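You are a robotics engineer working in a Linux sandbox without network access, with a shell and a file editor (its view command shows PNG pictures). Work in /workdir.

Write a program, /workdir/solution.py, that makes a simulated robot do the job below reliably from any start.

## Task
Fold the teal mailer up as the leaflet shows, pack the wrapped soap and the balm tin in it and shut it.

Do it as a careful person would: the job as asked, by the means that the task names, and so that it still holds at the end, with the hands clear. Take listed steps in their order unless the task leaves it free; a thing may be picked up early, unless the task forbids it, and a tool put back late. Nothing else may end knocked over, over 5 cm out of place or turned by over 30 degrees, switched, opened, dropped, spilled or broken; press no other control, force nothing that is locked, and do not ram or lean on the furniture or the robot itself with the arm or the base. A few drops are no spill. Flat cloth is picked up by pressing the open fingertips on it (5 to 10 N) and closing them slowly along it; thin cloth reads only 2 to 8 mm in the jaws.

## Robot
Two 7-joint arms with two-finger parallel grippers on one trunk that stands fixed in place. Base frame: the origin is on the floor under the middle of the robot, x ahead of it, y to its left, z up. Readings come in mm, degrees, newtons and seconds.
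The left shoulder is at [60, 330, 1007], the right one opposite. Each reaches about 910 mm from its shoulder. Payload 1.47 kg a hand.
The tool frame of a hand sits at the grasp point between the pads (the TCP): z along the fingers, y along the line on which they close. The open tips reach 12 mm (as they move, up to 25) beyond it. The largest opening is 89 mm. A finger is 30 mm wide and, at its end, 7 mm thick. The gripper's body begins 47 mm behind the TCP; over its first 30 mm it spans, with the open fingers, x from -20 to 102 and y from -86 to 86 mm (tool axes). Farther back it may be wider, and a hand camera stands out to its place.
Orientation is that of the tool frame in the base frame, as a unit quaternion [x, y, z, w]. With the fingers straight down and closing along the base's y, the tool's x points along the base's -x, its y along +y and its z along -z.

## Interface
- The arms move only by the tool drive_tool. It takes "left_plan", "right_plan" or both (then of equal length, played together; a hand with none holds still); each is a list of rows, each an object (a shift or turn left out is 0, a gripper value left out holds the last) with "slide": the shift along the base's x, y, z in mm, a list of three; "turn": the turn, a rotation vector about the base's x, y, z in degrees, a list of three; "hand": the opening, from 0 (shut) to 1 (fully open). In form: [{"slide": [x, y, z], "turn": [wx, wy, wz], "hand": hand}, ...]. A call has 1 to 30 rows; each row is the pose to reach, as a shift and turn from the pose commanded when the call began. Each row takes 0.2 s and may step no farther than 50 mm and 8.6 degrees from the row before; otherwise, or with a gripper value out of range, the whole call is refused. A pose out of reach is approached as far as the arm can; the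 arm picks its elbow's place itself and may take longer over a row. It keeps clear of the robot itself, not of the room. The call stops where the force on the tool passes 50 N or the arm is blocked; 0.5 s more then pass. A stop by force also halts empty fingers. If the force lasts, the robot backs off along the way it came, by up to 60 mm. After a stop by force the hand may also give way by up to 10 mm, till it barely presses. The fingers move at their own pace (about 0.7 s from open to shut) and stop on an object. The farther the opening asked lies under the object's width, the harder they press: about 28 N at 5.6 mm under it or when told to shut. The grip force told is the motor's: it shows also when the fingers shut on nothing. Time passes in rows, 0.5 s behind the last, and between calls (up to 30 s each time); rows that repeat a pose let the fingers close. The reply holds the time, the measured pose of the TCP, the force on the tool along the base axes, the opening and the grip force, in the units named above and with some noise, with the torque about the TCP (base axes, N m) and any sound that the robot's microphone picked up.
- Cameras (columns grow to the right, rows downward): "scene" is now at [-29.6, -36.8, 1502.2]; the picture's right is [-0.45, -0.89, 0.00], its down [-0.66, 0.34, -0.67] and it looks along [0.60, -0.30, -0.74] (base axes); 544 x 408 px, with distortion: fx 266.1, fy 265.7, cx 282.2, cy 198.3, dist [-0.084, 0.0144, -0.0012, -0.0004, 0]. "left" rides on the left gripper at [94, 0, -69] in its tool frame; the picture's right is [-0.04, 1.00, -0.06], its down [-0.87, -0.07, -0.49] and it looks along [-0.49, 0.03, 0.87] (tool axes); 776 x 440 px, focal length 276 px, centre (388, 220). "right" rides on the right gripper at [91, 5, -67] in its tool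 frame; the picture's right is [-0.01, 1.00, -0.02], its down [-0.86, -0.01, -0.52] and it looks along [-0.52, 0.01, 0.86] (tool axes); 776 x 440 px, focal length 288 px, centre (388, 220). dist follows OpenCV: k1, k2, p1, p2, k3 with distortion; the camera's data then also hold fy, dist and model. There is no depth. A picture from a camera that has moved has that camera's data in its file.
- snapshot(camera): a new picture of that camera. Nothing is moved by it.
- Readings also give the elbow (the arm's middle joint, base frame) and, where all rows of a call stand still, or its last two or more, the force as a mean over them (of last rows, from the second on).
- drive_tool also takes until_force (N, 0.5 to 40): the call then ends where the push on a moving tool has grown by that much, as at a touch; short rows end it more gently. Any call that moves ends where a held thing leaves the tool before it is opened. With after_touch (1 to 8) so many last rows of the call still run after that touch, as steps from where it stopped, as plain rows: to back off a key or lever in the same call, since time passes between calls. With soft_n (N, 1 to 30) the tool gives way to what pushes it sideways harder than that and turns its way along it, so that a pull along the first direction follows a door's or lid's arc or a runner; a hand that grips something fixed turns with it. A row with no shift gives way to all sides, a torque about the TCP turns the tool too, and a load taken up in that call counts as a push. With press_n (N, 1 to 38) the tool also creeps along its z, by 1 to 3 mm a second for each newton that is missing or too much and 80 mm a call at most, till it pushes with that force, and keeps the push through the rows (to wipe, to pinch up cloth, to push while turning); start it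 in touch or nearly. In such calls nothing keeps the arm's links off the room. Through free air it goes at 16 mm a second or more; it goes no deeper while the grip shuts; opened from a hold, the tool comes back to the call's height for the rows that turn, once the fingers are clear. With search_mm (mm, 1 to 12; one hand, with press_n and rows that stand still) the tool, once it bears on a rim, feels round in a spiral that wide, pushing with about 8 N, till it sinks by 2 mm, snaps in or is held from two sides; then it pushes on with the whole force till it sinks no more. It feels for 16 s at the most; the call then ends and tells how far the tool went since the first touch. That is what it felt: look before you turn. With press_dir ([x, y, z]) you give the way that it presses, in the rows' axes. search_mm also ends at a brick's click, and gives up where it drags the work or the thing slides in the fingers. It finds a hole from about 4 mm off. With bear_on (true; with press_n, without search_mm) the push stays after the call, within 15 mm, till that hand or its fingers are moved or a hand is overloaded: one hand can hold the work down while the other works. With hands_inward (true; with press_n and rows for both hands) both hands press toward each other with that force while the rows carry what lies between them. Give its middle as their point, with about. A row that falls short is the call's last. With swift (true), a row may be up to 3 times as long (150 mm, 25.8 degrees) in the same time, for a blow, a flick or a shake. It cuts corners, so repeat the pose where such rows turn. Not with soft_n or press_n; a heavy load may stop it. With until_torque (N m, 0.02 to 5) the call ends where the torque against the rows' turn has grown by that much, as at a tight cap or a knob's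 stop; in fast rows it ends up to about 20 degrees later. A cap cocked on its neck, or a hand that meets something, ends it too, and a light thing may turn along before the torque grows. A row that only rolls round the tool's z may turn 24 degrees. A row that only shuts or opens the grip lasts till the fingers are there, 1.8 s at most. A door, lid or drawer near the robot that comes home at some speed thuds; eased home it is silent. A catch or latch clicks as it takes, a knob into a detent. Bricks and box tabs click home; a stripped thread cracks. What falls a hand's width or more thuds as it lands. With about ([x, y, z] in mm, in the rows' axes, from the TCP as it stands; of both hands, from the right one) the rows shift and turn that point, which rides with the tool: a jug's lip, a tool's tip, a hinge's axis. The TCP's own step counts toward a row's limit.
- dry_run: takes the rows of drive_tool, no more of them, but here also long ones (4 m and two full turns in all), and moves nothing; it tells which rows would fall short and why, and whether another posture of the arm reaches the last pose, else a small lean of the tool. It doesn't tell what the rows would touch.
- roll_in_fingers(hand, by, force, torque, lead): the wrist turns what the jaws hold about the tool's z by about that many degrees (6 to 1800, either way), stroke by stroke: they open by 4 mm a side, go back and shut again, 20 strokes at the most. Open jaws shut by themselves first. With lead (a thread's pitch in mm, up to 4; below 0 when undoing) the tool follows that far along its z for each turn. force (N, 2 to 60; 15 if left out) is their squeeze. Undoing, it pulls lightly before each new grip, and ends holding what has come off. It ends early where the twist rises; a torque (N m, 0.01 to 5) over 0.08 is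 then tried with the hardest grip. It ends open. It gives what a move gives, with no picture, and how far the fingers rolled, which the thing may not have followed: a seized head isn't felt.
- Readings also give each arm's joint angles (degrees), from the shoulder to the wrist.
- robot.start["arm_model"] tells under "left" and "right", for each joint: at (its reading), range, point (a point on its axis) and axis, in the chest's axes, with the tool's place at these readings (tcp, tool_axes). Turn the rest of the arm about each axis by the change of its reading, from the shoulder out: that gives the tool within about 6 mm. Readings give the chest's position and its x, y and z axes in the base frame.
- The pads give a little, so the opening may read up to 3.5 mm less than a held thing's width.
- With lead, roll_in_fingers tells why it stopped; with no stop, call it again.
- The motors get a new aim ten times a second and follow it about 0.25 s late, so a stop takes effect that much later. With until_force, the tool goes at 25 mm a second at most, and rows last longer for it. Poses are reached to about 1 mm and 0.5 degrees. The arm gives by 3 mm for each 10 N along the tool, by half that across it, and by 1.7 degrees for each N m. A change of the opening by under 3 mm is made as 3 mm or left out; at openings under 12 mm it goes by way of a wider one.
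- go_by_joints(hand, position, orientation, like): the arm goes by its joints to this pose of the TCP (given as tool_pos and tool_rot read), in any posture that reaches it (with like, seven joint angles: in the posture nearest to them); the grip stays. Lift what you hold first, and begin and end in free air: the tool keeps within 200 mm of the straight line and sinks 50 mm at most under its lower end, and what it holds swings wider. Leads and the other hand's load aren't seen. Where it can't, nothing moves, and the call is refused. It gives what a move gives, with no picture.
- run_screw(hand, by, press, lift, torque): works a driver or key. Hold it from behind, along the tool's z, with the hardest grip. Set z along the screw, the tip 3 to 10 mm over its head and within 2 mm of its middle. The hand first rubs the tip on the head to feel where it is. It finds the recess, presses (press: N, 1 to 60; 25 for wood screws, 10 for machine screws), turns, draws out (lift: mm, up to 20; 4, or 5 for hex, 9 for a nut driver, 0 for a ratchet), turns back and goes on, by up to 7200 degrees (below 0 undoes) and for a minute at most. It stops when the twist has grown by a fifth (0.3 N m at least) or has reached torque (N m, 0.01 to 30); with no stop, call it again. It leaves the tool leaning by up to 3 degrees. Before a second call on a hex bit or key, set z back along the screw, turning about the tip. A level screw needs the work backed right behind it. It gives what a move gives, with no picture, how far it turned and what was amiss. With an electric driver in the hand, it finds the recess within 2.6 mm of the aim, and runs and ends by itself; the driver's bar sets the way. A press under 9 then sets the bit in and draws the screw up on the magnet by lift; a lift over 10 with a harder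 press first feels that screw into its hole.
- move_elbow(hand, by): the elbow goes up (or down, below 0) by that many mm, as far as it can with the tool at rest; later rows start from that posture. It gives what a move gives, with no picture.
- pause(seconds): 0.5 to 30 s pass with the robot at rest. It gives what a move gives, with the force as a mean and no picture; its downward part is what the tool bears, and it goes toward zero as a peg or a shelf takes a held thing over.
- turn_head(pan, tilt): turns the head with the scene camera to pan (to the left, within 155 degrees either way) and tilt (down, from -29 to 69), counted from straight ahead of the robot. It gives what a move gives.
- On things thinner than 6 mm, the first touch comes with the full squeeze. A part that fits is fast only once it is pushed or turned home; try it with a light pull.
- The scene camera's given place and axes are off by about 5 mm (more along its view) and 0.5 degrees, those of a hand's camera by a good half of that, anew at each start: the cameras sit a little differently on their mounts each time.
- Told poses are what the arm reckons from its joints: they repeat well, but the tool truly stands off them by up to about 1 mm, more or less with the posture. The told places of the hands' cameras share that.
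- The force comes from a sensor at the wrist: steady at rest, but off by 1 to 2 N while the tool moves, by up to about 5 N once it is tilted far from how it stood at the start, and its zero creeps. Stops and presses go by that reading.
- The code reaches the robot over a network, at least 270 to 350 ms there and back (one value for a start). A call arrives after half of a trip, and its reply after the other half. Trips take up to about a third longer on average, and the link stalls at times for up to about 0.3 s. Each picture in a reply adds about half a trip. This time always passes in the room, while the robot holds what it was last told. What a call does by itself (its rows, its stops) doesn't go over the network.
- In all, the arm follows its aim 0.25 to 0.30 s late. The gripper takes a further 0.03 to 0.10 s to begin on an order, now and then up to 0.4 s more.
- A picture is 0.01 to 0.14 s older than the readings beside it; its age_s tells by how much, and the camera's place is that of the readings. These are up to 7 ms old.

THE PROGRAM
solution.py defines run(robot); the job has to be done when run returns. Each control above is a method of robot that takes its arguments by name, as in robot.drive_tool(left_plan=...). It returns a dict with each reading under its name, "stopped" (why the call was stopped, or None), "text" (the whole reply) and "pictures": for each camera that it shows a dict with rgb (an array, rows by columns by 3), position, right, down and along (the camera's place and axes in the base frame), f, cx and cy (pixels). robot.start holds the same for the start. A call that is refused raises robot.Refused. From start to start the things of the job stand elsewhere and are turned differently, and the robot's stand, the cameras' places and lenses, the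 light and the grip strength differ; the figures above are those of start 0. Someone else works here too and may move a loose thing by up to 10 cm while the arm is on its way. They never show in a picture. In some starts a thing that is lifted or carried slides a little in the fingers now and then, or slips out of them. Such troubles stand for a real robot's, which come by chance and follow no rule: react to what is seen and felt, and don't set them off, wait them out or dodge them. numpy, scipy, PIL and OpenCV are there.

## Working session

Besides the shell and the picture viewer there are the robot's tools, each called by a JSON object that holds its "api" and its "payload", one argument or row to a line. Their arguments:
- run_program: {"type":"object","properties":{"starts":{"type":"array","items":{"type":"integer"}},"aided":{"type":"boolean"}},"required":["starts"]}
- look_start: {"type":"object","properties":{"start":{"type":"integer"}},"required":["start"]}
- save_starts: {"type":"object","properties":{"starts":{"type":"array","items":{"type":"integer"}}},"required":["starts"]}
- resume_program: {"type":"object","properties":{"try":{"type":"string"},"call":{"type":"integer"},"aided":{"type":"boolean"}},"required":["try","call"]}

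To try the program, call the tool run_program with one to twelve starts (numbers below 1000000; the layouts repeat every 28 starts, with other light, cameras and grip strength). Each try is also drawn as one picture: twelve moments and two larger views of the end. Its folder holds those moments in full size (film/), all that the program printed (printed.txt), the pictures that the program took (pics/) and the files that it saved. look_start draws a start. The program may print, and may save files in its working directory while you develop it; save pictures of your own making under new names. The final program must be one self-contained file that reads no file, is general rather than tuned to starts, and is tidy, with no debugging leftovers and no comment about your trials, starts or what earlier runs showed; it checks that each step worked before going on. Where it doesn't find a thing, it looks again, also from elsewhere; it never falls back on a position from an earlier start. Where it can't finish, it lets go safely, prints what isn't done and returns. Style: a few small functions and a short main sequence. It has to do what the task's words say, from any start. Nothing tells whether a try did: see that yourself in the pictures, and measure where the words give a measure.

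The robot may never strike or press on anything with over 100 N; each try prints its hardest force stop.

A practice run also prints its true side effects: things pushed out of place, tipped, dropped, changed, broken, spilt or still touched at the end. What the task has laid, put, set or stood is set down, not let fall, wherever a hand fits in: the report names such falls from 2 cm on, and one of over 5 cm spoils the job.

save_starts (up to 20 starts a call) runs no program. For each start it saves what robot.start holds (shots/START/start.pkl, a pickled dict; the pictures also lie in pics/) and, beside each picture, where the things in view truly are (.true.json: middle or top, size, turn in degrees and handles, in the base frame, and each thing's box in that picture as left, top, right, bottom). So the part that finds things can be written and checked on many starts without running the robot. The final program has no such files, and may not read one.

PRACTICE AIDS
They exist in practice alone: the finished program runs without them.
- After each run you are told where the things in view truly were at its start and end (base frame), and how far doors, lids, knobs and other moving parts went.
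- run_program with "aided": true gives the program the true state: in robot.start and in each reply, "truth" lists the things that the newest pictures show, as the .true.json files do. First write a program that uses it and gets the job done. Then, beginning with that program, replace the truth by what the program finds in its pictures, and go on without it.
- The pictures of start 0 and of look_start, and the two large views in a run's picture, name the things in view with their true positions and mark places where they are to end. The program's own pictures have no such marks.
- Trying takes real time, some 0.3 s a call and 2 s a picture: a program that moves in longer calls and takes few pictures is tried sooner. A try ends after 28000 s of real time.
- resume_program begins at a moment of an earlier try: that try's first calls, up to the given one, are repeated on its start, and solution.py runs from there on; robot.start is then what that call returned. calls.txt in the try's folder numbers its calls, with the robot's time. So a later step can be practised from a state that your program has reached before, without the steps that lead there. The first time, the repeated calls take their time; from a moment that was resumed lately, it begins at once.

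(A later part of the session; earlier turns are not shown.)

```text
truly, at the end (base frame, mm): teal mailer right wall top middle [480.0, -102.0, 793.0], turned to 89.6 degrees (shut 90.0, open 0.0); teal mailer left wall top middle [484.0, 78.0, 792.0], turned to 92.4 degrees (shut 90.0, open 0.0); teal mailer right outer wall middle [480.0, -105.0, 763.0], turned to 89.5 degrees (shut 90.0, open 0.0); teal mailer right lid wing middle [481.0, -94.0, 768.0], turned to 89.0 degrees (shut 90.0, open 0.0); teal mailer right inner wall middle [480.0, -98.0, 764.0], turned to 89.7 degrees (shut 90.0, open 0.0); teal mailer left outer wall middle [484.0, 82.0, 763.0], turned to 89.5 degrees (shut 90.0, open 0.0); teal mailer left lid wing middle [484.0, 70.0, 769.0], turned to 89.0 degrees (shut 90.0, open 0.0); teal mailer left inner wall middle [484.0, 74.0, 763.0], turned to 86.9 degrees (shut 90.0, open 0.0); teal mailer lid middle [482.0, -12.0, 790.0], turned to 91.5 degrees (shut 90.0, open 0.0); teal mailer front wall middle [425.0, -11.0, 763.0], turned to 89.5 degrees (shut 90.0, open 0.0); scrap tin middle [353.0, 290.0, 745.0], turned -108.0 degrees; teal mailer back wall middle [538.0, -13.0, 763.0], turned to 90.9 degrees (shut 90.0, open 0.0); knurled top nut middle [378.0, 448.0, 869.0], turned -83.0 degrees; chrome handle middle [346.0, 444.0, 852.0], turned -83.0 degrees; chrome dome middle [378.0, 448.0, 825.0], turned -83.0 degrees; leaflet middle [844.0, -21.0, 865.0], turned -78.0 degrees
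truly, parts that move: teal mailer left front ear turns from 90 (shut) to 0 (open) degrees: -0 at the start, -6.6 to 137.7 on the way, 89.5 at the end; teal mailer back wall turns from 90 (shut) to 0 (open) degrees: -0 at the start, -0 to 92.3 on the way, 90.9 at the end; teal mailer left back ear turns from 90 (shut) to 0 (open) degrees: 0 at the start, -5.1 to 132.9 on the way, 89.5 at the end; teal mailer lid turns from 90 (shut) to 0 (open) degrees: -0 at the start, -7 to 91.5 on the way, 91.5 at the end; teal mailer left outer wall turns from 90 (shut) to 0 (open) degrees: -0 at the start, -0.2 to 94.2 on the way, 89.5 at the end; teal mailer left lid wing turns from 90 (shut) to 0 (open) degrees: 0 at the start, 0 to 131.8 on the way, 89 at the end; teal mailer left inner wall turns from 90 (shut) to 0 (open) degrees: 0 at the start, 0 to 109.2 on the way, 86.9 at the end; teal mailer left wall top turns from 90 (shut) to 0 (open) degrees: 0 at the start, -0.3 to 99.4 on the way, 92.4 at the end
pack: the right hand has no grip on the wrapped soap
The mailer is folded, packed and shut.

start 117: the program ran to its end; ended at 1233 s after 549 calls; force stops 0; side effects: none; picture: runs/099_start117/film.png
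truly, at the start (base frame, mm): teal mailer middle [528.0, -193.0, 745.0], turned -53.0 degrees; wrapped soap middle [465.0, -381.0, 753.0], turned 8.0 degrees; teal mailer inside top [531.0, -191.0, 747.0], turned -53.0 degrees; balm tin middle [525.0, -454.0, 753.0], turned -59.0 degrees; teal mailer left inner wall middle [416.0, -42.0, 745.0], turned to 0.0 degrees (shut 90.0, open 0.0); teal mailer left wall top middle [435.0, -68.0, 745.0], turned to 0.0 degrees (shut 90.0, open 0.0); teal mailer left outer wall middle [455.0, -94.0, 745.0], turned to -0.0 degrees (shut 90.0, open 0.0); teal mailer left front ear middle [391.0, -152.0, 745.0], turned to -0.0 degrees (shut 90.0, open 0.0); teal mailer left back ear middle [527.0, -51.0, 745.0], turned to 0.0 degrees (shut 90.0, open 0.0); teal mailer front wall middle [459.0, -244.0, 745.0], turned to 0.0 degrees (shut 90.0, open 0.0); teal mailer back wall middle [597.0, -142.0, 745.0], turned to -0.0 degrees (shut 90.0, open 0.0); teal mailer left lid wing middle [604.0, -8.0, 745.0], turned to 0.0 degrees (shut 90.0, open 0.0); scrap tin middle [436.0, 167.0, 757.0], turned -114.0 degrees; teal mailer right front ear middle [528.0, -336.0, 745.0], turned to -0.0 degrees (shut 90.0, open 0.0); teal mailer lid middle [665.0, -92.0, 745.0], turned to -0.0 degrees (shut 90.0, open 0.0)
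truly, at the end (base frame, mm): teal mailer right wall top middle [522.0, -209.0, 804.0], turned to 89.5 degrees (shut 90.0, open 0.0); teal mailer left wall top middle [551.0, -31.0, 804.0], turned to 88.3 degrees (shut 90.0, open 0.0); teal mailer right outer wall middle [522.0, -213.0, 775.0], turned to 89.5 degrees (shut 90.0, open 0.0); teal mailer right lid wing middle [524.0, -202.0, 780.0], turned to 89.0 degrees (shut 90.0, open 0.0); teal mailer left outer wall middle [552.0, -28.0, 775.0], turned to 89.5 degrees (shut 90.0, open 0.0); teal mailer left lid wing middle [551.0, -39.0, 780.0], turned to 89.0 degrees (shut 90.0, open 0.0); teal mailer right inner wall middle [523.0, -205.0, 775.0], turned to 89.8 degrees (shut 90.0, open 0.0); teal mailer left inner wall middle [550.0, -35.0, 776.0], turned to 91.0 degrees (shut 90.0, open 0.0); teal mailer lid middle [537.0, -120.0, 802.0], turned to 91.5 degrees (shut 90.0, open 0.0); scrap tin middle [436.0, 171.0, 757.0], turned -112.0 degrees; teal mailer front wall middle [481.0, -111.0, 775.0], turned to 89.4 degrees (shut 90.0, open 0.0); teal mailer tuck flap middle [484.0, -112.0, 774.0], turned to 88.1 degrees (shut 90.0, open 0.0); teal mailer back wall middle [592.0, -129.0, 775.0], turned to 90.9 degrees (shut 90.0, open 0.0); knurled top nut middle [435.0, 394.0, 880.0], turned -82.0 degrees; chrome handle middle [403.0, 390.0, 864.0], turned -82.0 degrees; chrome dome middle [435.0, 394.0, 837.0], turned -82.0 degrees
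truly, parts that move: teal mailer left inner wall turns from 90 (shut) to 0 (open) degrees: 0 at the start, 0 to 108.6 on the way, 91 at the end; teal mailer left wall top turns from 90 (shut) to 0 (open) degrees: 0 at the start, -0.3 to 99.3 on the way, 88.3 at the end; teal mailer left outer wall turns from 90 (shut) to 0 (open) degrees: -0 at the start, -0.1 to 94.7 on the way, 89.5 at the end; teal mailer left front ear turns from 90 (shut) to 0 (open) degrees: -0 at the start, -5.5 to 135.3 on the way, 89.5 at the end; teal mailer left back ear turns from 90 (shut) to 0 (open) degrees: 0 at the start, -5.5 to 134.8 on the way, 89.5 at the end; teal mailer front wall turns from 90 (shut) to 0 (open) degrees: 0 at the start, 0 to 137.4 on the way, 89.4 at the end; teal mailer back wall turns from 90 (shut) to 0 (open) degrees: -0 at the start, -0 to 92.3 on the way, 90.9 at the end; teal mailer left lid wing turns from 90 (shut) to 0 (open) degrees: 0 at the start, 0 to 130.7 on the way, 89 at the end
pack: the right hand has no grip on the wrapped soap
The mailer is folded, packed and shut.

start 118: the program ran to its end; ended at 1152 s after 504 calls; force stops 0; side effects: none; picture: runs/099_start118/film.png
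truly, at the start (base frame, mm): teal mailer middle [417.0, -156.0, 736.0], turned -122.0 degrees; wrapped soap middle [411.0, -508.0, 744.0], turned -30.0 degrees; teal mailer inside top [421.0, -158.0, 738.0], turned -122.0 degrees; balm tin middle [586.0, -508.0, 744.0], turned 9.0 degrees; teal mailer right lid wing middle [509.0, -334.0, 736.0], turned to 0.0 degrees (shut 90.0, open 0.0); teal mailer right back ear middle [429.0, -298.0, 736.0], turned to 0.0 degrees (shut 90.0, open 0.0); teal mailer right inner wall middle [319.0, -316.0, 736.0], turned to 0.0 degrees (shut 90.0, open 0.0); teal mailer right wall top middle [336.0, -288.0, 736.0], turned to 0.0 degrees (shut 90.0, open 0.0); teal mailer right outer wall middle [353.0, -260.0, 736.0], turned to -0.0 degrees (shut 90.0, open 0.0); teal mailer left front ear middle [405.0, -13.0, 736.0], turned to -0.0 degrees (shut 90.0, open 0.0); teal mailer front wall middle [344.0, -111.0, 736.0], turned to 0.0 degrees (shut 90.0, open 0.0); teal mailer left outer wall middle [482.0, -51.0, 736.0], turned to -0.0 degrees (shut 90.0, open 0.0); teal mailer left wall top middle [499.0, -23.0, 736.0], turned to 0.0 degrees (shut 90.0, open 0.0); teal mailer lid middle [563.0, -245.0, 736.0], turned to -0.0 degrees (shut 90.0, open 0.0); teal mailer tuck flap middle [631.0, -287.0, 736.0], turned to -0.0 degrees (shut 90.0, open 0.0); teal mailer left inner wall middle [516.0, 5.0, 736.0], turned to 0.0 degrees (shut 90.0, open 0.0)
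truly, at the end (base frame, mm): teal mailer right wall top middle [541.0, -247.0, 796.0], turned to 89.9 degrees (shut 90.0, open 0.0); teal mailer left wall top middle [579.0, -71.0, 796.0], turned to 90.3 degrees (shut 90.0, open 0.0); teal mailer right outer wall middle [540.0, -251.0, 766.0], turned to 89.5 degrees (shut 90.0, open 0.0); teal mailer right lid wing middle [543.0, -240.0, 771.0], turned to 89.0 degrees (shut 90.0, open 0.0); teal mailer left outer wall middle [580.0, -68.0, 766.0], turned to 89.5 degrees (shut 90.0, open 0.0); teal mailer left lid wing middle [578.0, -79.0, 772.0], turned to 89.0 degrees (shut 90.0, open 0.0); teal mailer lid middle [560.0, -159.0, 793.0], turned to 91.5 degrees (shut 90.0, open 0.0); teal mailer front wall middle [504.0, -147.0, 766.0], turned to 89.5 degrees (shut 90.0, open 0.0); teal mailer tuck flap middle [507.0, -148.0, 765.0], turned to 88.1 degrees (shut 90.0, open 0.0); teal mailer back wall middle [614.0, -171.0, 766.0], turned to 90.9 degrees (shut 90.0, open 0.0); scrap tin middle [362.0, 104.0, 749.0], turned -105.0 degrees; leaflet middle [828.0, -70.0, 868.0], turned -85.0 degrees; knurled top nut middle [431.0, 294.0, 872.0], turned -85.0 degrees; chrome handle middle [399.0, 292.0, 855.0], turned -85.0 degrees; chrome dome middle [431.0, 294.0, 828.0], turned -85.0 degrees
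truly, parts that move: teal mailer right lid wing turns from 90 (shut) to 0 (open) degrees: 0 at the start, -2.3 to 129.1 on the way, 89 at the end; teal mailer right back ear turns from 90 (shut) to 0 (open) degrees: 0 at the start, -5 to 128.9 on the way, 89.5 at the end; teal mailer right inner wall turns from 90 (shut) to 0 (open) degrees: 0 at the start, 0 to 108.3 on the way, 89.4 at the end; teal mailer right wall top turns from 90 (shut) to 0 (open) degrees: 0 at the start, 0 to 99.4 on the way, 89.9 at the end; teal mailer right outer wall turns from 90 (shut) to 0 (open) degrees: -0 at the start, -0 to 93.3 on the way, 89.5 at the end; teal mailer left front ear turns from 90 (shut) to 0 (open) degrees: -0 at the start, -7.5 to 137.7 on the way, 89.5 at the end; teal mailer front wall turns from 90 (shut) to 0 (open) degrees: 0 at the start, 0 to 138.4 on the way, 89.5 at the end; teal mailer left outer wall turns from 90 (shut) to 0 (open) degrees: -0 at the start, -0 to 94.3 on the way, 89.5 at the end
pack: the right hand has no grip on the wrapped soap
The mailer is folded, packed and shut.

start 119: the program ran to its end; ended at 1095 s after 483 calls; force stops 0; side effects: none; picture: runs/099_start119/film.png
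truly, at the start (base frame, mm): teal mailer middle [400.0, -107.0, 732.0], turned -91.0 degrees; wrapped soap middle [539.0, -270.0, 740.0], turned 1.0 degrees; teal mailer inside top [404.0, -107.0, 733.0], turned -91.0 degrees; balm tin middle [492.0, -392.0, 740.0], turned 86.0 degrees; teal mailer left back ear middle [488.0, 6.0, 732.0], turned to 0.0 degrees (shut 90.0, open 0.0); teal mailer left outer wall middle [403.0, 16.0, 732.0], turned to -0.0 degrees (shut 90.0, open 0.0); teal mailer left wall top middle [404.0, 49.0, 732.0], turned to 0.0 degrees (shut 90.0, open 0.0); teal mailer left inner wall middle [405.0, 82.0, 732.0], turned to 0.0 degrees (shut 90.0, open 0.0); teal mailer left lid wing middle [574.0, -7.0, 732.0], turned to 0.0 degrees (shut 90.0, open 0.0); teal mailer back wall middle [486.0, -109.0, 732.0], turned to -0.0 degrees (shut 90.0, open 0.0); teal mailer left front ear middle [318.0, 10.0, 732.0], turned to -0.0 degrees (shut 90.0, open 0.0); teal mailer lid middle [571.0, -111.0, 732.0], turned to -0.0 degrees (shut 90.0, open 0.0); teal mailer front wall middle [314.0, -105.0, 732.0], turned to 0.0 degrees (shut 90.0, open 0.0); scrap tin middle [380.0, 216.0, 744.0], turned -70.0 degrees; teal mailer right inner wall middle [396.0, -295.0, 732.0], turned to 0.0 degrees (shut 90.0, open 0.0); teal mailer right wall top middle [397.0, -262.0, 732.0], turned to 0.0 degrees (shut 90.0, open 0.0)
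truly, at the end (base frame, mm): teal mailer right wall top middle [515.0, -167.0, 791.0], turned to 89.6 degrees (shut 90.0, open 0.0); teal mailer left wall top middle [531.0, 12.0, 791.0], turned to 91.8 degrees (shut 90.0, open 0.0); teal mailer right outer wall middle [515.0, -171.0, 761.0], turned to 89.5 degrees (shut 90.0, open 0.0); teal mailer right lid wing middle [516.0, -160.0, 767.0], turned to 89.0 degrees (shut 90.0, open 0.0); teal mailer right inner wall middle [515.0, -164.0, 762.0], turned to 89.7 degrees (shut 90.0, open 0.0); teal mailer left outer wall middle [532.0, 16.0, 761.0], turned to 89.5 degrees (shut 90.0, open 0.0); teal mailer left lid wing middle [531.0, 4.0, 767.0], turned to 89.0 degrees (shut 90.0, open 0.0); teal mailer left inner wall middle [531.0, 8.0, 762.0], turned to 87.5 degrees (shut 90.0, open 0.0); teal mailer lid middle [524.0, -78.0, 788.0], turned to 91.5 degrees (shut 90.0, open 0.0); teal mailer front wall middle [466.0, -72.0, 761.0], turned to 89.4 degrees (shut 90.0, open 0.0); teal mailer tuck flap middle [470.0, -73.0, 760.0], turned to 88.1 degrees (shut 90.0, open 0.0); scrap tin middle [380.0, 216.0, 744.0], turned -70.0 degrees; teal mailer back wall middle [579.0, -83.0, 761.0], turned to 90.9 degrees (shut 90.0, open 0.0); knurled top nut middle [367.0, 401.0, 867.0], turned -84.0 degrees; chrome handle middle [335.0, 397.0, 850.0], turned -84.0 degrees; chrome dome middle [367.0, 401.0, 824.0], turned -84.0 degrees
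truly, parts that move: teal mailer left back ear turns from 90 (shut) to 0 (open) degrees: 0 at the start, -4.8 to 135.6 on the way, 89.5 at the end; teal mailer left outer wall turns from 90 (shut) to 0 (open) degrees: -0 at the start, -0 to 94.4 on the way, 89.5 at the end; teal mailer left wall top turns from 90 (shut) to 0 (open) degrees: 0 at the start, -0.3 to 99.4 on the way, 91.8 at the end; teal mailer left inner wall turns from 90 (shut) to 0 (open) degrees: 0 at the start, 0 to 108.5 on the way, 87.5 at the end; teal mailer left lid wing turns from 90 (shut) to 0 (open) degrees: 0 at the start, 0 to 132.4 on the way, 89 at the end; teal mailer back wall turns from 90 (shut) to 0 (open) degrees: -0 at the start, -0 to 91.3 on the way, 90.9 at the end; teal mailer left front ear turns from 90 (shut) to 0 (open) degrees: -0 at the start, -5.1 to 135.5 on the way, 89.5 at the end; teal mailer lid turns from 90 (shut) to 0 (open) degrees: -0 at the start, -4.8 to 91.5 on the way, 91.5 at the end
The mailer is folded, packed and shut.

start 134: the program ran to its end; ended at 1148 s after 493 calls; force stops 0; side effects: none; picture: runs/099_start134/film.png
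truly, at the start (base frame, mm): teal mailer middle [427.0, -111.0, 751.0], turned -50.0 degrees; wrapped soap middle [523.0, -420.0, 759.0], turned 179.0 degrees; teal mailer inside top [430.0, -108.0, 752.0], turned -50.0 degrees; balm tin middle [398.0, -471.0, 758.0], turned -79.0 degrees; teal mailer back wall middle [493.0, -55.0, 751.0], turned to -0.0 degrees (shut 90.0, open 0.0); teal mailer left back ear middle [417.0, 32.0, 751.0], turned to 0.0 degrees (shut 90.0, open 0.0); teal mailer lid middle [557.0, 0.0, 751.0], turned to -0.0 degrees (shut 90.0, open 0.0); teal mailer left lid wing middle [491.0, 79.0, 751.0], turned to 0.0 degrees (shut 90.0, open 0.0); teal mailer left outer wall middle [347.0, -17.0, 751.0], turned to -0.0 degrees (shut 90.0, open 0.0); teal mailer left wall top middle [326.0, 8.0, 751.0], turned to 0.0 degrees (shut 90.0, open 0.0); teal mailer right back ear middle [566.0, -143.0, 751.0], turned to 0.0 degrees (shut 90.0, open 0.0); teal mailer left inner wall middle [305.0, 33.0, 751.0], turned to 0.0 degrees (shut 90.0, open 0.0); teal mailer tuck flap middle [619.0, 52.0, 751.0], turned to -0.0 degrees (shut 90.0, open 0.0); teal mailer right lid wing middle [625.0, -79.0, 751.0], turned to 0.0 degrees (shut 90.0, open 0.0); teal mailer front wall middle [362.0, -166.0, 751.0], turned to 0.0 degrees (shut 90.0, open 0.0); teal mailer left front ear middle [288.0, -78.0, 751.0], turned to -0.0 degrees (shut 90.0, open 0.0)
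truly, at the end (base frame, mm): teal mailer right wall top middle [514.0, -159.0, 810.0], turned to 90.4 degrees (shut 90.0, open 0.0); teal mailer left wall top middle [530.0, 21.0, 810.0], turned to 90.7 degrees (shut 90.0, open 0.0); teal mailer right outer wall middle [514.0, -163.0, 781.0], turned to 89.5 degrees (shut 90.0, open 0.0); teal mailer right lid wing middle [516.0, -151.0, 786.0], turned to 89.0 degrees (shut 90.0, open 0.0); teal mailer left outer wall middle [531.0, 24.0, 781.0], turned to 89.5 degrees (shut 90.0, open 0.0); teal mailer right inner wall middle [515.0, -155.0, 781.0], turned to 88.9 degrees (shut 90.0, open 0.0); teal mailer left lid wing middle [530.0, 13.0, 786.0], turned to 89.0 degrees (shut 90.0, open 0.0); teal mailer left inner wall middle [530.0, 17.0, 781.0], turned to 88.6 degrees (shut 90.0, open 0.0); teal mailer lid middle [523.0, -69.0, 807.0], turned to 91.5 degrees (shut 90.0, open 0.0); teal mailer front wall middle [466.0, -64.0, 780.0], turned to 89.5 degrees (shut 90.0, open 0.0); teal mailer tuck flap middle [469.0, -65.0, 779.0], turned to 88.1 degrees (shut 90.0, open 0.0); teal mailer back wall middle [578.0, -74.0, 780.0], turned to 90.9 degrees (shut 90.0, open 0.0); scrap tin middle [354.0, 207.0, 764.0], turned -84.0 degrees; knurled top nut middle [372.0, 342.0, 886.0], turned -86.0 degrees; chrome handle middle [339.0, 340.0, 869.0], turned -86.0 degrees; chrome dome middle [372.0, 342.0, 843.0], turned -86.0 degrees
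truly, parts that move: teal mailer back wall turns from 90 (shut) to 0 (open) degrees: -0 at the start, -0 to 92.2 on the way, 90.9 at the end; teal mailer left back ear turns from 90 (shut) to 0 (open) degrees: 0 at the start, -4.9 to 132.2 on the way, 89.5 at the end; teal mailer lid turns from 90 (shut) to 0 (open) degrees: -0 at the start, -3.7 to 91.5 on the way, 91.5 at the end; teal mailer left lid wing turns from 90 (shut) to 0 (open) degrees: 0 at the start, 0 to 129.8 on the way, 89 at the end; teal mailer left outer wall turns from 90 (shut) to 0 (open) degrees: -0 at the start, -0 to 94.4 on the way, 89.5 at the end; teal mailer left wall top turns from 90 (shut) to 0 (open) degrees: 0 at the start, -0.3 to 99.3 on the way, 90.7 at the end; teal mailer right back ear turns from 90 (shut) to 0 (open) degrees: 0 at the start, -4.9 to 128 on the way, 89.5 at the end; teal mailer left inner wall turns from 90 (shut) to 0 (open) degrees: 0 at the start, 0 to 108.9 on the way, 88.6 at the end
The mailer is folded, packed and shut.
```

```bash
cd /workdir && cmp solution.py dev/final_099.py && echo same; ls runs | tail -15; ls runs/099_start116; ls runs/099_start116/film; ls runs/099_start116/pics | tail -30; cat mont.py
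```

```text
same
094_start106
095_start106
096_start106
097_start106
098_start39
099_start111
099_start112
099_start113
099_start114
099_start115
099_start116
099_start117
099_start118
099_start119
099_start134
calls.txt
film
film.png
pics
printed.txt
solution.py
00_0s.png
01_72s.png
02_135s.png
03_307s.png
04_450s.png
05_553s.png
06_672s.png
07_823s.png
08_933s.png
09_995s.png
10_1074s.png
11_1128s.png
518_scene.json
518_scene.png
519_right.json
519_right.png
520_left.json
520_left.png
525_scene.json
525_scene.png
526_right.json
526_right.png
527_left.json
527_left.png
537_scene.json
537_scene.png
538_right.json
538_right.png
539_left.json
539_left.png
547_scene.json
547_scene.png
548_right.json
548_right.png
549_left.json
549_left.png
557_scene.json
557_scene.png
558_right.json
558_right.png
559_left.json
559_left.png
# mont.py COLS WIDTH file[:x0,y0,x1,y1] ... -> /tmp/v.png
import cv2,sys,numpy as np
n,w=int(sys.argv[1]),int(sys.argv[2]); ims=[]
for a in sys.argv[3:]:
    f,*c=a.split(':'); im=cv2.imread(f)
    if c: x0,y0,x1,y1=map(int,c[0].split(',')); im=im[y0:y1,x0:x1]
    ims.append(cv2.resize(im,(w,int(im.shape[0]*w/im.shape[1])),interpolation=cv2.INTER_AREA if im.shape[1]>w else cv2.INTER_CUBIC))
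rows=[]
for i in range(0,len(ims),n):
    r=np.zeros((max(x.shape[0] for x in ims[i:i+n]),n*w,3),np.uint8)
    for j,x in enumerate(ims[i:i+n]): r[:x.shape[0],j*w:(j+1)*w]=x
    rows.append(r)
cv2.imwrite('/tmp/v.png',np.vstack(rows))
```

```bash
cd /workdir && for d in runs/099_start*; do echo == $d; cat $d/printed.txt | tail -8; done
```

```text
== runs/099_start111
pack: the balm tin is not to be seen
The mailer is folded, packed and shut.
== runs/099_start112
The mailer is folded, packed and shut.
== runs/099_start113
The mailer is folded, packed and shut.
== runs/099_start114
The mailer is folded, packed and shut.
== runs/099_start115
The mailer is folded, packed and shut.
== runs/099_start116
pack: the right hand has no grip on the wrapped soap
The mailer is folded, packed and shut.
== runs/099_start117
pack: the right hand has no grip on the wrapped soap
The mailer is folded, packed and shut.
== runs/099_start118
pack: the right hand has no grip on the wrapped soap
The mailer is folded, packed and shut.
== runs/099_start119
The mailer is folded, packed and shut.
== runs/099_start134
The mailer is folded, packed and shut.
```

View /workdir/runs/099_start116/film.png

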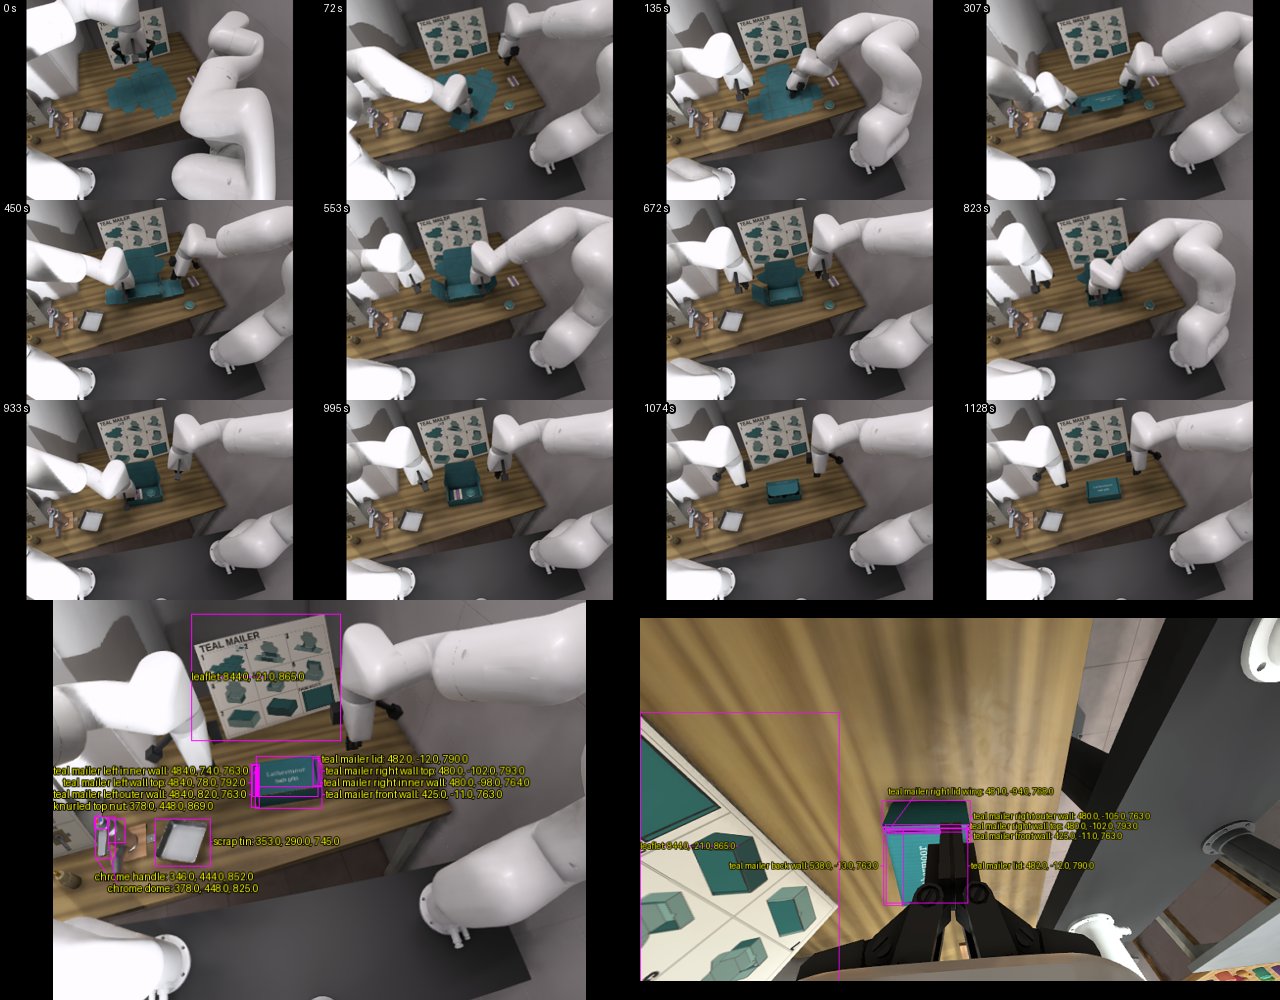

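```bash
cd /workdir && grep -n "^def \|^class " solution.py | wc -l; grep -n "^def \|^class " solution.py | tail -70; tail -60 solution.py
```

```text
97
423:class Table:
499:def facing_yaw(points, shoulders):
504:def station_near(point, shoulders):
512:def slide_costs(table, shoulders, yaw):
545:def leading_side(centres):
550:def plan_slide(table, mailer, shoulders):
581:def tip_reach(opening):
586:def tool_pose(pose):
591:def raised(pose, by):
595:def opened(pose, opening):
599:def hand_outline(pose):
608:class Chain:
649:class Hand:
760:def rows_along(paths, step):
772:def plan_for(hand, poses):
785:class Cell:
863:def standby_pose(hand, from_wall=150):
872:def look_at_table(cell):
878:def find_card(cell):
894:def calibrate(cell):
915:def slide_poses(hand, way):
924:def slide_stroke(cell, way):
940:def lay_ready(cell):
955:def hold_down(hand, x, y, camera, lean):
968:def hold_ears(hand):
981:def hold_upright(hand):
999:def rock_walls(hand, rise=0):
1006:def hold_wall(hand, y, z):
1020:def shift_box(cell, x, y, yaw):
1034:def let_go(hand):
1056:class Flap:
1097:def fold_front(cell, lead):
1117:def raise_back(cell, lead):
1136:def fold_back(cell, lead):
1152:def fold_ear(hand, end):
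1167:def hold_aloft(cell, side):
1180:def fold_ears(cell, side, aloft):
1198:def raise_side(cell, side):
1218:def at_side_wall(hand, x, z, opening, lean=0):
1222:def on_inner_wall(angle):
1229:def tip_inner_wall(hand):
1241:def catch_curled_wall(hand):
1248:def roll_inner_wall(hand, holder):
1266:def lock_side(cell, side, other_done):
1303:def clearance(cell, pose, name):
1315:def best_pose(hand, name, poses, room=14, pull=0):
1327:def grasps(hand, item):
1335:def best_grasp(hand, name):
1339:def in_box(cell, name):
1343:def follow_item(hand, name):
1351:def seen_in_box(hand, name):
1360:def search_item(hand, name):
1370:def come_down(hand, name, pose, heights):
1389:def draw_out(hand, name):
1412:def make_room(cell):
1423:def pick_up(hand, name):
1433:def carry(hand):
1447:def set_down(hand, end):
1468:def pack(cell, name, end):
1488:def on_lid(lid, tuck, along):
1494:def fold_wing(cell, side):
1521:def fold_tuck(cell, side):
1548:def lower_lid(cell):
1573:def tuck_in(cell, side):
1590:def press_shut(cell, side):
1606:def withdraw(hand):
1614:def clear_hands(cell):
1623:def attempt(cell, step, *arguments):
1639:def steps(cell):
1663:def run(robot):
        print(trouble)
        let_go(hand)


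def clear_hands(cell):
    """Takes the working hand out of the way first, then the holding one."""
    worker, holder = sorted(cell.hands.values(), key=lambda hand: hand.holding is not None)
    try:
        withdraw(worker)
    finally:
        withdraw(holder)


def attempt(cell, step, *arguments):
    """Runs a step until its own check passes: five times at the most, and not again after two hard stops."""
    cell.hard_stops = 0
    for _ in range(5):
        try:
            if step(cell, *arguments):
                return True
        except (Failed, cell.robot.Refused) as trouble:
            print(f'{step.__name__}: {trouble}')
        with suppress(Failed):
            clear_hands(cell)
        if cell.hard_stops >= 2:
            break
    return False


def steps(cell):
    yield 'find the mailer', find_card
    yield 'measure the table', calibrate
    yield 'lay the card ready', lay_ready
    lead = cell.lead
    yield 'fold the front wall', fold_front, lead
    yield 'raise the back wall', raise_back, lead
    yield 'fold the back wall', fold_back, lead
    for side in (LEFT, RIGHT):
        yield f'turn in the {HAND[side]} ears', fold_ears, side, side == RIGHT
    for side in (RIGHT, LEFT):
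        yield f'raise the {HAND[side]} outer wall', raise_side, side
    for side in (lead, -lead):
        yield f'lock the {HAND[side]} inner wall', lock_side, side, side != lead
    for name, end in ((SOAP, LEFT), (TIN, RIGHT)):
        yield f'pack the {name}', pack, name, end
    for side in HAND:
        yield f'fold the {HAND[side]} wing', fold_wing, side
    yield 'fold the tuck flap', fold_tuck, lead
    yield 'lower the lid', lower_lid
    yield 'tuck the flap in', tuck_in, lead
    yield 'press the lid shut', press_shut, lead


def run(robot):
    cell = Cell(robot)
    for what, step, *arguments in steps(cell):
        if not attempt(cell, step, *arguments):
            print(f'Not done: could not {what}, so the mailer is not packed and shut.')
            return
    print('The mailer is folded, packed and shut.')
```

```bash
cd /workdir && sed -n 1295,1612p solution.py
```

```text
        return False
    for panel in ('front', 'back', *[(name, side) for name in ('front ear', 'back ear', 'outer', 'top', 'inner')]):
        cell.mailer.expect(panel, 90, 0.01)
    return True


# ---------------------------------------------------------------- packing

def clearance(cell, pose, name):
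    """How far a hand that takes this item keeps from tall things, from the box and from the other item."""
    def from_block(places, half_size):
        return np.linalg.norm((np.abs(places) - half_size).clip(0), axis=1).min()

    points = hand_outline(pose)
    local = cell.mailer.local(points)
    return min(cell.table.room(points).min(), from_block(local, (95, 58, 62)), from_block(local - (0, 55, 0), (132, 5, 222)),
               *[2 * from_block((points - item.centre) @ turn(0, 0, item.heading or 0), (item.length / 2, item.width / 2, 2))
                 for other, item in cell.table.goods.items() if other != name])


def best_pose(hand, name, poses, room=14, pull=0):
    """Of these poses at an item, the reachable one that leaves most room for least lean, or None."""
    gaps = np.array([clearance(hand.cell, pose, name) for pose in poses])
    costs = [0.4 * np.hypot(*pose[4:6]) + 0.02 * abs(pose[3] - hand.bearing(pose[:3]) - 90) for pose in poses]
    for index in np.argsort(costs - gaps.clip(0, 30)):
        pose = poses[index]
        ends = [pose + np.r_[by * unit(pose[4:6]), up, 0, 0, 0, 0] for by in {0, pull} for up in (0, 160)]
        if gaps[index] > room and all(map(hand.chain.at_ease, ends)):
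            return pose
    return None


def grasps(hand, item):
    """The ways to grip an item across its width, leaning towards the camera."""
    headings = np.arange(0, 360, 20) if item.heading is None else item.heading + np.array([0, 180])
    return np.array([(*item.centre[:2], hand.cell.mailer['z'] + 2 + 15 * sin(lean), camera,
                      lean * cos(camera), lean * sin(camera), item.width + 16)
                     for camera in wrapped(headings, hand.bearing(item.centre)) for lean in (9, 20)])


def best_grasp(hand, name):
    return best_pose(hand, name, grasps(hand, hand.cell.table.goods[name]))


def in_box(cell, name):
    return (np.abs(cell.mailer.local(cell.table.goods[name].centre)[:2]) < (70, 40)).all()


def follow_item(hand, name):
    """Notes where the hand's camera sees an item. Glare may hide its label, but bare wood means that it is gone."""
    cell, view = hand.cell, hand.cell.view(hand.name)
    patch = cell.table.goods[name].centre + grid((-5, 0, 5), (-5, 0, 5), 0)
    gone = view.at(view.layers, cell.mailer.state, patch)[..., 1].mean() > 0.5
    return name in cell.table.spot_goods([view], cell.mailer) or not gone


def seen_in_box(hand, name):
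    cell = hand.cell
    for x in (0, 45, -45):
        hand.travel(hand.at(x, -5, 135, FORWARD, opening=WIDEST), 135)
        if name in cell.table.spot_goods([cell.view(hand.name)], cell.mailer):
            return in_box(cell, name)
    return False


def search_item(hand, name):
    """Looks for an item from beside the box, turning the hand's camera round till it is seen."""
    cell = hand.cell
    for camera in (None, 90, 30, 150, 210, FORWARD):
        hand.park(camera)
        if name in cell.table.spot_goods(cell.look(), cell.mailer):
            return
    raise Failed(f'the {name} is not to be seen')


def come_down(hand, name, pose, heights):
    """Goes to just above a pose at an item in stages, looking at each whether it still lies there."""
    if pose is None:
        raise Failed(f'no room for the hand at the {name}')
    goods = hand.cell.table.goods
    hand.park(pose[3] - hand.bearing(pose[:3]) + hand.bearing(hand.pose[:3]) - hand.cell.mailer['yaw'])
    hand.travel(raised(pose, 160), 160)
    for height in heights:
        before = goods[name]
        seen = follow_item(hand, name)
        shift = goods[name].centre - before.centre
        turned = 0 if before.heading is None else wrapped(goods[name].heading - before.heading, period=180)
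        if not seen or np.linalg.norm(shift) > 15 or abs(turned) > 15:
            raise Failed(f'the {name} is not where it was')
        pose = pose + np.r_[shift, turned, 0, 0, 0]
        hand.go(raised(pose, height), raised(pose, height))
    return pose


def draw_out(hand, name):
    """Drags an item that can't be gripped where it lies to where it can, with the fingertips on its top."""
    table = hand.cell.table
    item = table.goods[name]

    def helps(shift):
        moved = item._replace(centre=item.centre + shift)
        return table.inside(moved.centre).min() > 45 and best_pose(hand, name, grasps(hand, moved), room=24) is not None

    for distance in (50, 90, 130):
        ways = [way for way in range(0, 360, 20) if helps(turn(0, 0, way) @ (distance, 0, 0))]
        pose = best_pose(hand, name, [
            np.r_[item.centre, wrapped(way + across, hand.bearing(item.centre)), lean * cos(way), lean * sin(way), 0]
            for way, across, lean in itertools.product(ways, (90, -90), (10, 20, 30, 40))], pull=distance + 15)
        if pose is not None:
            break
    pose = come_down(hand, name, pose, (70, 22))
    if hand.touch(30, force=2):
        pull = np.r_[(distance + 15) * unit(pose[4:6]), np.zeros(5)]
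        hand.go(*[hand.pose] * 4, hand.pose + pull, step=6, press_n=5, press_dir=DOWN)
    hand.rise(160)


def make_room(cell):
    """Slides the box away from goods that lie close beside it."""
    hand = cell.hands[LEFT]
    cell.hands[RIGHT].park(FORWARD)
    hold_wall(hand, -33, 42)
    shift_box(cell, *hand.at(55, 20, 0, FORWARD)[:2], cell.mailer['yaw'])
    let_go(hand)
    hand.travel(hand.beside_box(230, 200, FORWARD), 165)
    cell.look()


def pick_up(hand, name):
    goods = hand.cell.table.goods
    pose = come_down(hand, name, best_grasp(hand, name), (70, 24, 22))
    if hand.go(pose, step=3, until_force=6) and hand.pose[2] > pose[2] + 4:
        raise Failed(f'a finger landed on the {name}')
    hand.holding = name
    if abs(hand.grip(goods[name].width - 14) - goods[name].width) > 9:
        raise Failed(f'the {name} is not between the fingers')


def carry(hand):
    """Brings what the hand holds to the side of the box, low over the table where there is room for that."""
    start = raised(hand.pose, 45)
    for x in (175, 215, 255, 295):
        way = np.linspace(start, hand.at(x, -30, 50, 250, opening=start[6]), 20)
        if hand.chain.at_ease(way[-1]) and min(clearance(hand.cell, pose, hand.holding) for pose in way[3:]) > 24:
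            hand.go(start, start, way[-1])
            hand.park(FORWARD, 50)
            hand.rise(100)
            return
    hand.rise(160)
    hand.park(FORWARD)


def set_down(hand, end):
    """Lays what the hand holds into one end of the box, clear of where the wing and the tuck flap go."""
    width, lean, nod = hand.read('opening'), 11 + 4 * end, min(np.hypot(*hand.pose[4:6]), 13)
    x, z = 64 + 3.5 * end - width / 2, hand.tips()[2] + THICK + width / 2 * sin(lean)

    def at(inward, y, height):
        return hand.at(end * (x - inward), y, height, FORWARD, (-end * lean, -nod), hand.pose[6])

    carry(hand)
    hand.go(at(14, -10, 100), at(12, 0, 75), step=20)
    hand.sync()
    felt = hand.go(at(0, 4, z + 9), step=4, until_force=8) or hand.touch(22)
    if not felt or hand.tips()[2] > z + 12:
        hand.rise(100)
        hand.go(hand.at(180, -20, 100, FORWARD, (0, -nod), hand.pose[6]))
        raise Failed(f'the {hand.holding} does not reach the floor of the box')
    hand.holding = None
    hand.grip(width + 7)
    hand.go(at(14, 0, 80), at(14, -10, 100), step=15)


def pack(cell, name, end):
    hand, other = cell.hands[RIGHT], cell.hands[LEFT]
    clear_hands(cell)
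    other.park(FORWARD)
    other.travel(other.beside_box(250, 200, FORWARD), 165)
    search_item(hand, name)
    if in_box(cell, name):
        return True
    if best_grasp(hand, name) is None and np.linalg.norm(cell.mailer.local(cell.table.goods[name].centre)) < 220:
        make_room(cell)
    if best_grasp(hand, name) is None:
        draw_out(hand, name)
        search_item(hand, name)
    pick_up(hand, name)
    set_down(hand, end)
    return seen_in_box(hand, name)


# ---------------------------------------------------------------- shutting the lid

def on_lid(lid, tuck, along):
    """The Y and z of a point that lies so far along the tuck flap, for these angles of the two creases."""
    return np.array([HALF_WIDTH - LID * sin(lid) - along * sin(lid + tuck),
                     WALL + THICK / 2 + LID * cos(lid) + along * cos(lid + tuck)])


def fold_wing(cell, side):
    """Pushes a wing of the upright lid well past square, so that it stays turned in."""
    holder, worker = cell.hands[-side], cell.hands[side]

    def at(x, y, z=103):
        return worker.at(x, y, z, 250, (15, -8))

    clear_hands(cell)
    worker.park(250)
    cell.look()
    hold_wall(holder, -33, 42)
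    cell.look()
    worker.go(at(170, 0, 120), at(170, 95), at(120, 92))
    worker.sync()
    way = [at(124, 38), at(110, 15), at(90, 0), at(75, 1), at(65, 5), at(59, 9)]
    if worker.go(at(124, 60), *way, step=5, until_force=10):  # the lid has come along: let it spring back
        cell.wait(3)
        worker.go(at(110, -5), at(145, 10), at(135, 38), step=15)
        worker.sync()
        worker.go(*way, step=5, until_force=12)
    cell.wait(6)
    worker.go(at(75, 0), at(110, -15), at(130, -15, 130), step=15)
    worker.park()
    cell.look((('wing', side), (78, 45, 5)))
    return cell.mailer['wing', side] > 60


def fold_tuck(cell, side):
    """Presses on the tuck flap's edge: the lid leans on its wings, and the flap folds under."""
    hand = cell.hands[side]

    def at(lid, tuck, along, ahead=0):
        return hand.at(15, *on_lid(lid, tuck, along) - (ahead, 0), FORWARD)

    clear_hands(cell)
    hand.park(FORWARD)
    cell.look()
    start = cell.mailer['lid']
    hand.travel(at(start, 0, TUCK + 10), 232)
    free = hand.force()[2]
    hand.touch(17)
    hand.go(*[at(lid, 0, 51) for lid in np.linspace(start, 26, 12)], *[at(26, tuck, 51) for tuck in range(5, 61, 5)])
    hand.go(*[at(lid, tuck, 36, 15) for lid, tuck in ((24, 80), (22, 95), (20, 110), (18, 120), (16, 130))], step=3)
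    cell.wait(5)
    resisted = 1.5 < hand.force()[2] - free < 8
    hand.go(*[at(18, tuck, 38, 15) for tuck in range(120, 59, -15)], *[hand.at(x, -50, 190, FORWARD) for x in (15, 150)])
    for each in cell.hands.values():
        each.park(OUTWARD)
    cell.look(('lid', (12,)), ('tuck', (72, 40, 5)))
    if resisted:
        cell.mailer.expect('tuck', 73, 3)
    return cell.mailer['tuck'] > 55


def lower_lid(cell):
    """Squeezes both wings in, near their roots, and draws the lid down by them till they are inside."""
    hands = cell.hands.values()

    def at(hand, lid, x):
        return hand.at(x + 15, HALF_WIDTH - 6 - 85 * sin(lid), 59 + 85 * cos(lid), -8, (4, 0))

    for hand in hands:
        hand.park(OUTWARD)
    cell.look()
    start = cell.mailer['lid']
    cell.drive({hand: [at(hand, start, 125), at(hand, start, 95)] for hand in hands})
    cell.drive({hand: [at(hand, start, 82.5)] for hand in hands}, step=2)
    angles = [start] * 4 + list(np.linspace(start, 85, 22))
    cell.drive({hand: [at(hand, lid, 82.5) for lid in angles] for hand in hands}, press_n=10, hands_inward=True,
               about=((cell.hands[LEFT].pose - cell.hands[RIGHT].pose)[:3] / 2).tolist())
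    cell.wait(6)
    cell.drive({hand: [hand.pose + at(hand, 0, 28) - at(hand, 0, 0)] for hand in hands}, step=3)
    for hand in hands:
        hand.sync()
        hand.park()
    cell.look(('lid', (45, 28, 12)))
    return cell.mailer['lid'] > 37


def tuck_in(cell, side):
    """One fingertip pushes the lid down while the other steers the tuck flap in behind the front wall."""
    hand = cell.hands[side]

    def at(rear, front, z):
        opening = (rear - front) / cos(10)
        return hand.at(0, (rear + front) / 2, z - opening / 2 * sin(10), OUTWARD, (0, -10), opening)

    hand.travel(at(11, -76, 178), 175)
    hand.go(at(11, -76, 125))
    hand.go(at(11, -76, 95), at(13, -58, 92), at(15, -41, 88), at(15, -41, 82), at(15, -44, 73), step=2)
    hand.go(*[at(15, -64, 78)] * 2, at(11, -72, 178))
    hand.park()
    cell.look(('lid', (73, 45, 25)), ('tuck', (102, 75)))
    return cell.mailer['lid'] > 58


def press_shut(cell, side):
    hand = cell.hands[side]
    way = [hand.at(0, *on_lid(lid, 0, -12) + (7, 2), OUTWARD) for lid in (56, 65, 75, 82, 92)]
    hand.travel(way[0], 130)
    hand.go(*way, step=3, until_force=10)
    hand.stay(15, press_n=12, press_dir=DOWN, bear_on=True)
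    home = hand.tips()[2] < 63
    cell.wait(8)
    hand.park()
    cell.wait(3)
    cell.look(('lid', (90, 75, 50)), ('tuck', (90, 60)))
    return home and cell.mailer['lid'] > 84


# ---------------------------------------------------------------- the job

def withdraw(hand):
    try:
        let_go(hand)
    except Slipped as trouble:
        print(trouble)
        let_go(hand)
```

```bash
cd /workdir && for d in runs/099_start*; do echo $d $(ls $d/film); done; head -5 runs/099_start116/calls.txt; tail -5 runs/099_start116/calls.txt; ls runs/099_start116/pics/*scene.png | tail -30
```

```text
runs/099_start111 00_0s.png 01_88s.png 02_237s.png 03_452s.png 04_592s.png 05_810s.png 06_902s.png 07_960s.png 08_1041s.png 09_1106s.png 10_1200s.png 11_1285s.png
runs/099_start112 00_0s.png 01_74s.png 02_165s.png 03_281s.png 04_454s.png 05_547s.png 06_696s.png 07_866s.png 08_976s.png 09_1026s.png 10_1108s.png 11_1164s.png
runs/099_start113 00_0s.png 01_69s.png 02_143s.png 03_262s.png 04_440s.png 05_526s.png 06_612s.png 07_746s.png 08_896s.png 09_958s.png 10_1037s.png 11_1090s.png
runs/099_start114 00_0s.png 01_71s.png 02_181s.png 03_319s.png 04_474s.png 05_571s.png 06_747s.png 07_861s.png 08_955s.png 09_1005s.png 10_1101s.png 11_1154s.png
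runs/099_start115 00_0s.png 01_70s.png 02_158s.png 03_274s.png 04_454s.png 05_553s.png 06_620s.png 07_764s.png 08_918s.png 09_984s.png 10_1066s.png 11_1122s.png
runs/099_start116 00_0s.png 01_72s.png 02_135s.png 03_307s.png 04_450s.png 05_553s.png 06_672s.png 07_823s.png 08_933s.png 09_995s.png 10_1074s.png 11_1128s.png
runs/099_start117 00_0s.png 01_92s.png 02_169s.png 03_355s.png 04_486s.png 05_621s.png 06_740s.png 07_938s.png 08_1010s.png 09_1085s.png 10_1151s.png 11_1233s.png
runs/099_start118 00_0s.png 01_62s.png 02_142s.png 03_268s.png 04_455s.png 05_552s.png 06_620s.png 07_799s.png 08_951s.png 09_1016s.png 10_1097s.png 11_1152s.png
runs/099_start119 00_0s.png 01_67s.png 02_151s.png 03_270s.png 04_418s.png 05_515s.png 06_642s.png 07_780s.png 08_908s.png 09_958s.png 10_1039s.png 11_1095s.png
runs/099_start134 00_0s.png 01_75s.png 02_138s.png 03_265s.png 04_429s.png 05_529s.png 06_676s.png 07_848s.png 08_959s.png 09_1011s.png 10_1093s.png 11_1148s.png
1 4.4 s drive_tool
2 8.1 s go_by_joints
3 12.5 s go_by_joints
4 12.8 s snapshot
5 13.3 s snapshot
515 1123.0 s drive_tool
516 1126.9 s pause
517 1127.2 s snapshot
518 1127.7 s snapshot
519 1128.1 s snapshot
runs/099_start116/pics/180_scene.png
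runs/099_start116/pics/193_scene.png
runs/099_start116/pics/202_scene.png
runs/099_start116/pics/211_scene.png
runs/099_start116/pics/225_scene.png
runs/099_start116/pics/231_scene.png
runs/099_start116/pics/242_scene.png
runs/099_start116/pics/253_scene.png
runs/099_start116/pics/261_scene.png
runs/099_start116/pics/272_scene.png
runs/099_start116/pics/285_scene.png
runs/099_start116/pics/292_scene.png
runs/099_start116/pics/294_scene.png
runs/099_start116/pics/322_scene.png
runs/099_start116/pics/330_scene.png
runs/099_start116/pics/358_scene.png
runs/099_start116/pics/384_scene.png
runs/099_start116/pics/418_scene.png
runs/099_start116/pics/450_scene.png
runs/099_start116/pics/458_scene.png
runs/099_start116/pics/467_scene.png
runs/099_start116/pics/477_scene.png
runs/099_start116/pics/485_scene.png
runs/099_start116/pics/494_scene.png
runs/099_start116/pics/504_scene.png
runs/099_start116/pics/518_scene.png
runs/099_start116/pics/525_scene.png
runs/099_start116/pics/537_scene.png
runs/099_start116/pics/547_scene.png
runs/099_start116/pics/557_scene.png
```

```bash
cd /workdir && cat > /tmp/lastin.py <<'E'
import sys,glob,os,re
out=[]
for d in sorted(glob.glob(f'/workdir/runs/{sys.argv[1]}_start*')):
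    fs=sorted(os.listdir(d+'/pics'))
    fs=[f for f in fs if f.endswith('.png')]
    nums={int(f.split('_')[0]):f for f in fs}
    solo=[n for n,f in nums.items() if 'right' in f and not nums.get(n-1,'').endswith('scene.png')]
    out.append(f"{d}/pics/{nums[max(solo)]}")
print(' '.join(o+':180,40,600,400' for o in out))
E
python3 /tmp/lastin.py 099; python3 mont.py 4 400 $(python3 /tmp/lastin.py 099)
```

```text
/workdir/runs/099_start111/pics/488_right.png:180,40,600,400 /workdir/runs/099_start112/pics/422_right.png:180,40,600,400 /workdir/runs/099_start113/pics/416_right.png:180,40,600,400 /workdir/runs/099_start114/pics/432_right.png:180,40,600,400 /workdir/runs/099_start115/pics/402_right.png:180,40,600,400 /workdir/runs/099_start116/pics/443_right.png:180,40,600,400 /workdir/runs/099_start117/pics/474_right.png:180,40,600,400 /workdir/runs/099_start118/pics/427_right.png:180,40,600,400 /workdir/runs/099_start119/pics/407_right.png:180,40,600,400 /workdir/runs/099_start134/pics/418_right.png:180,40,600,400
```

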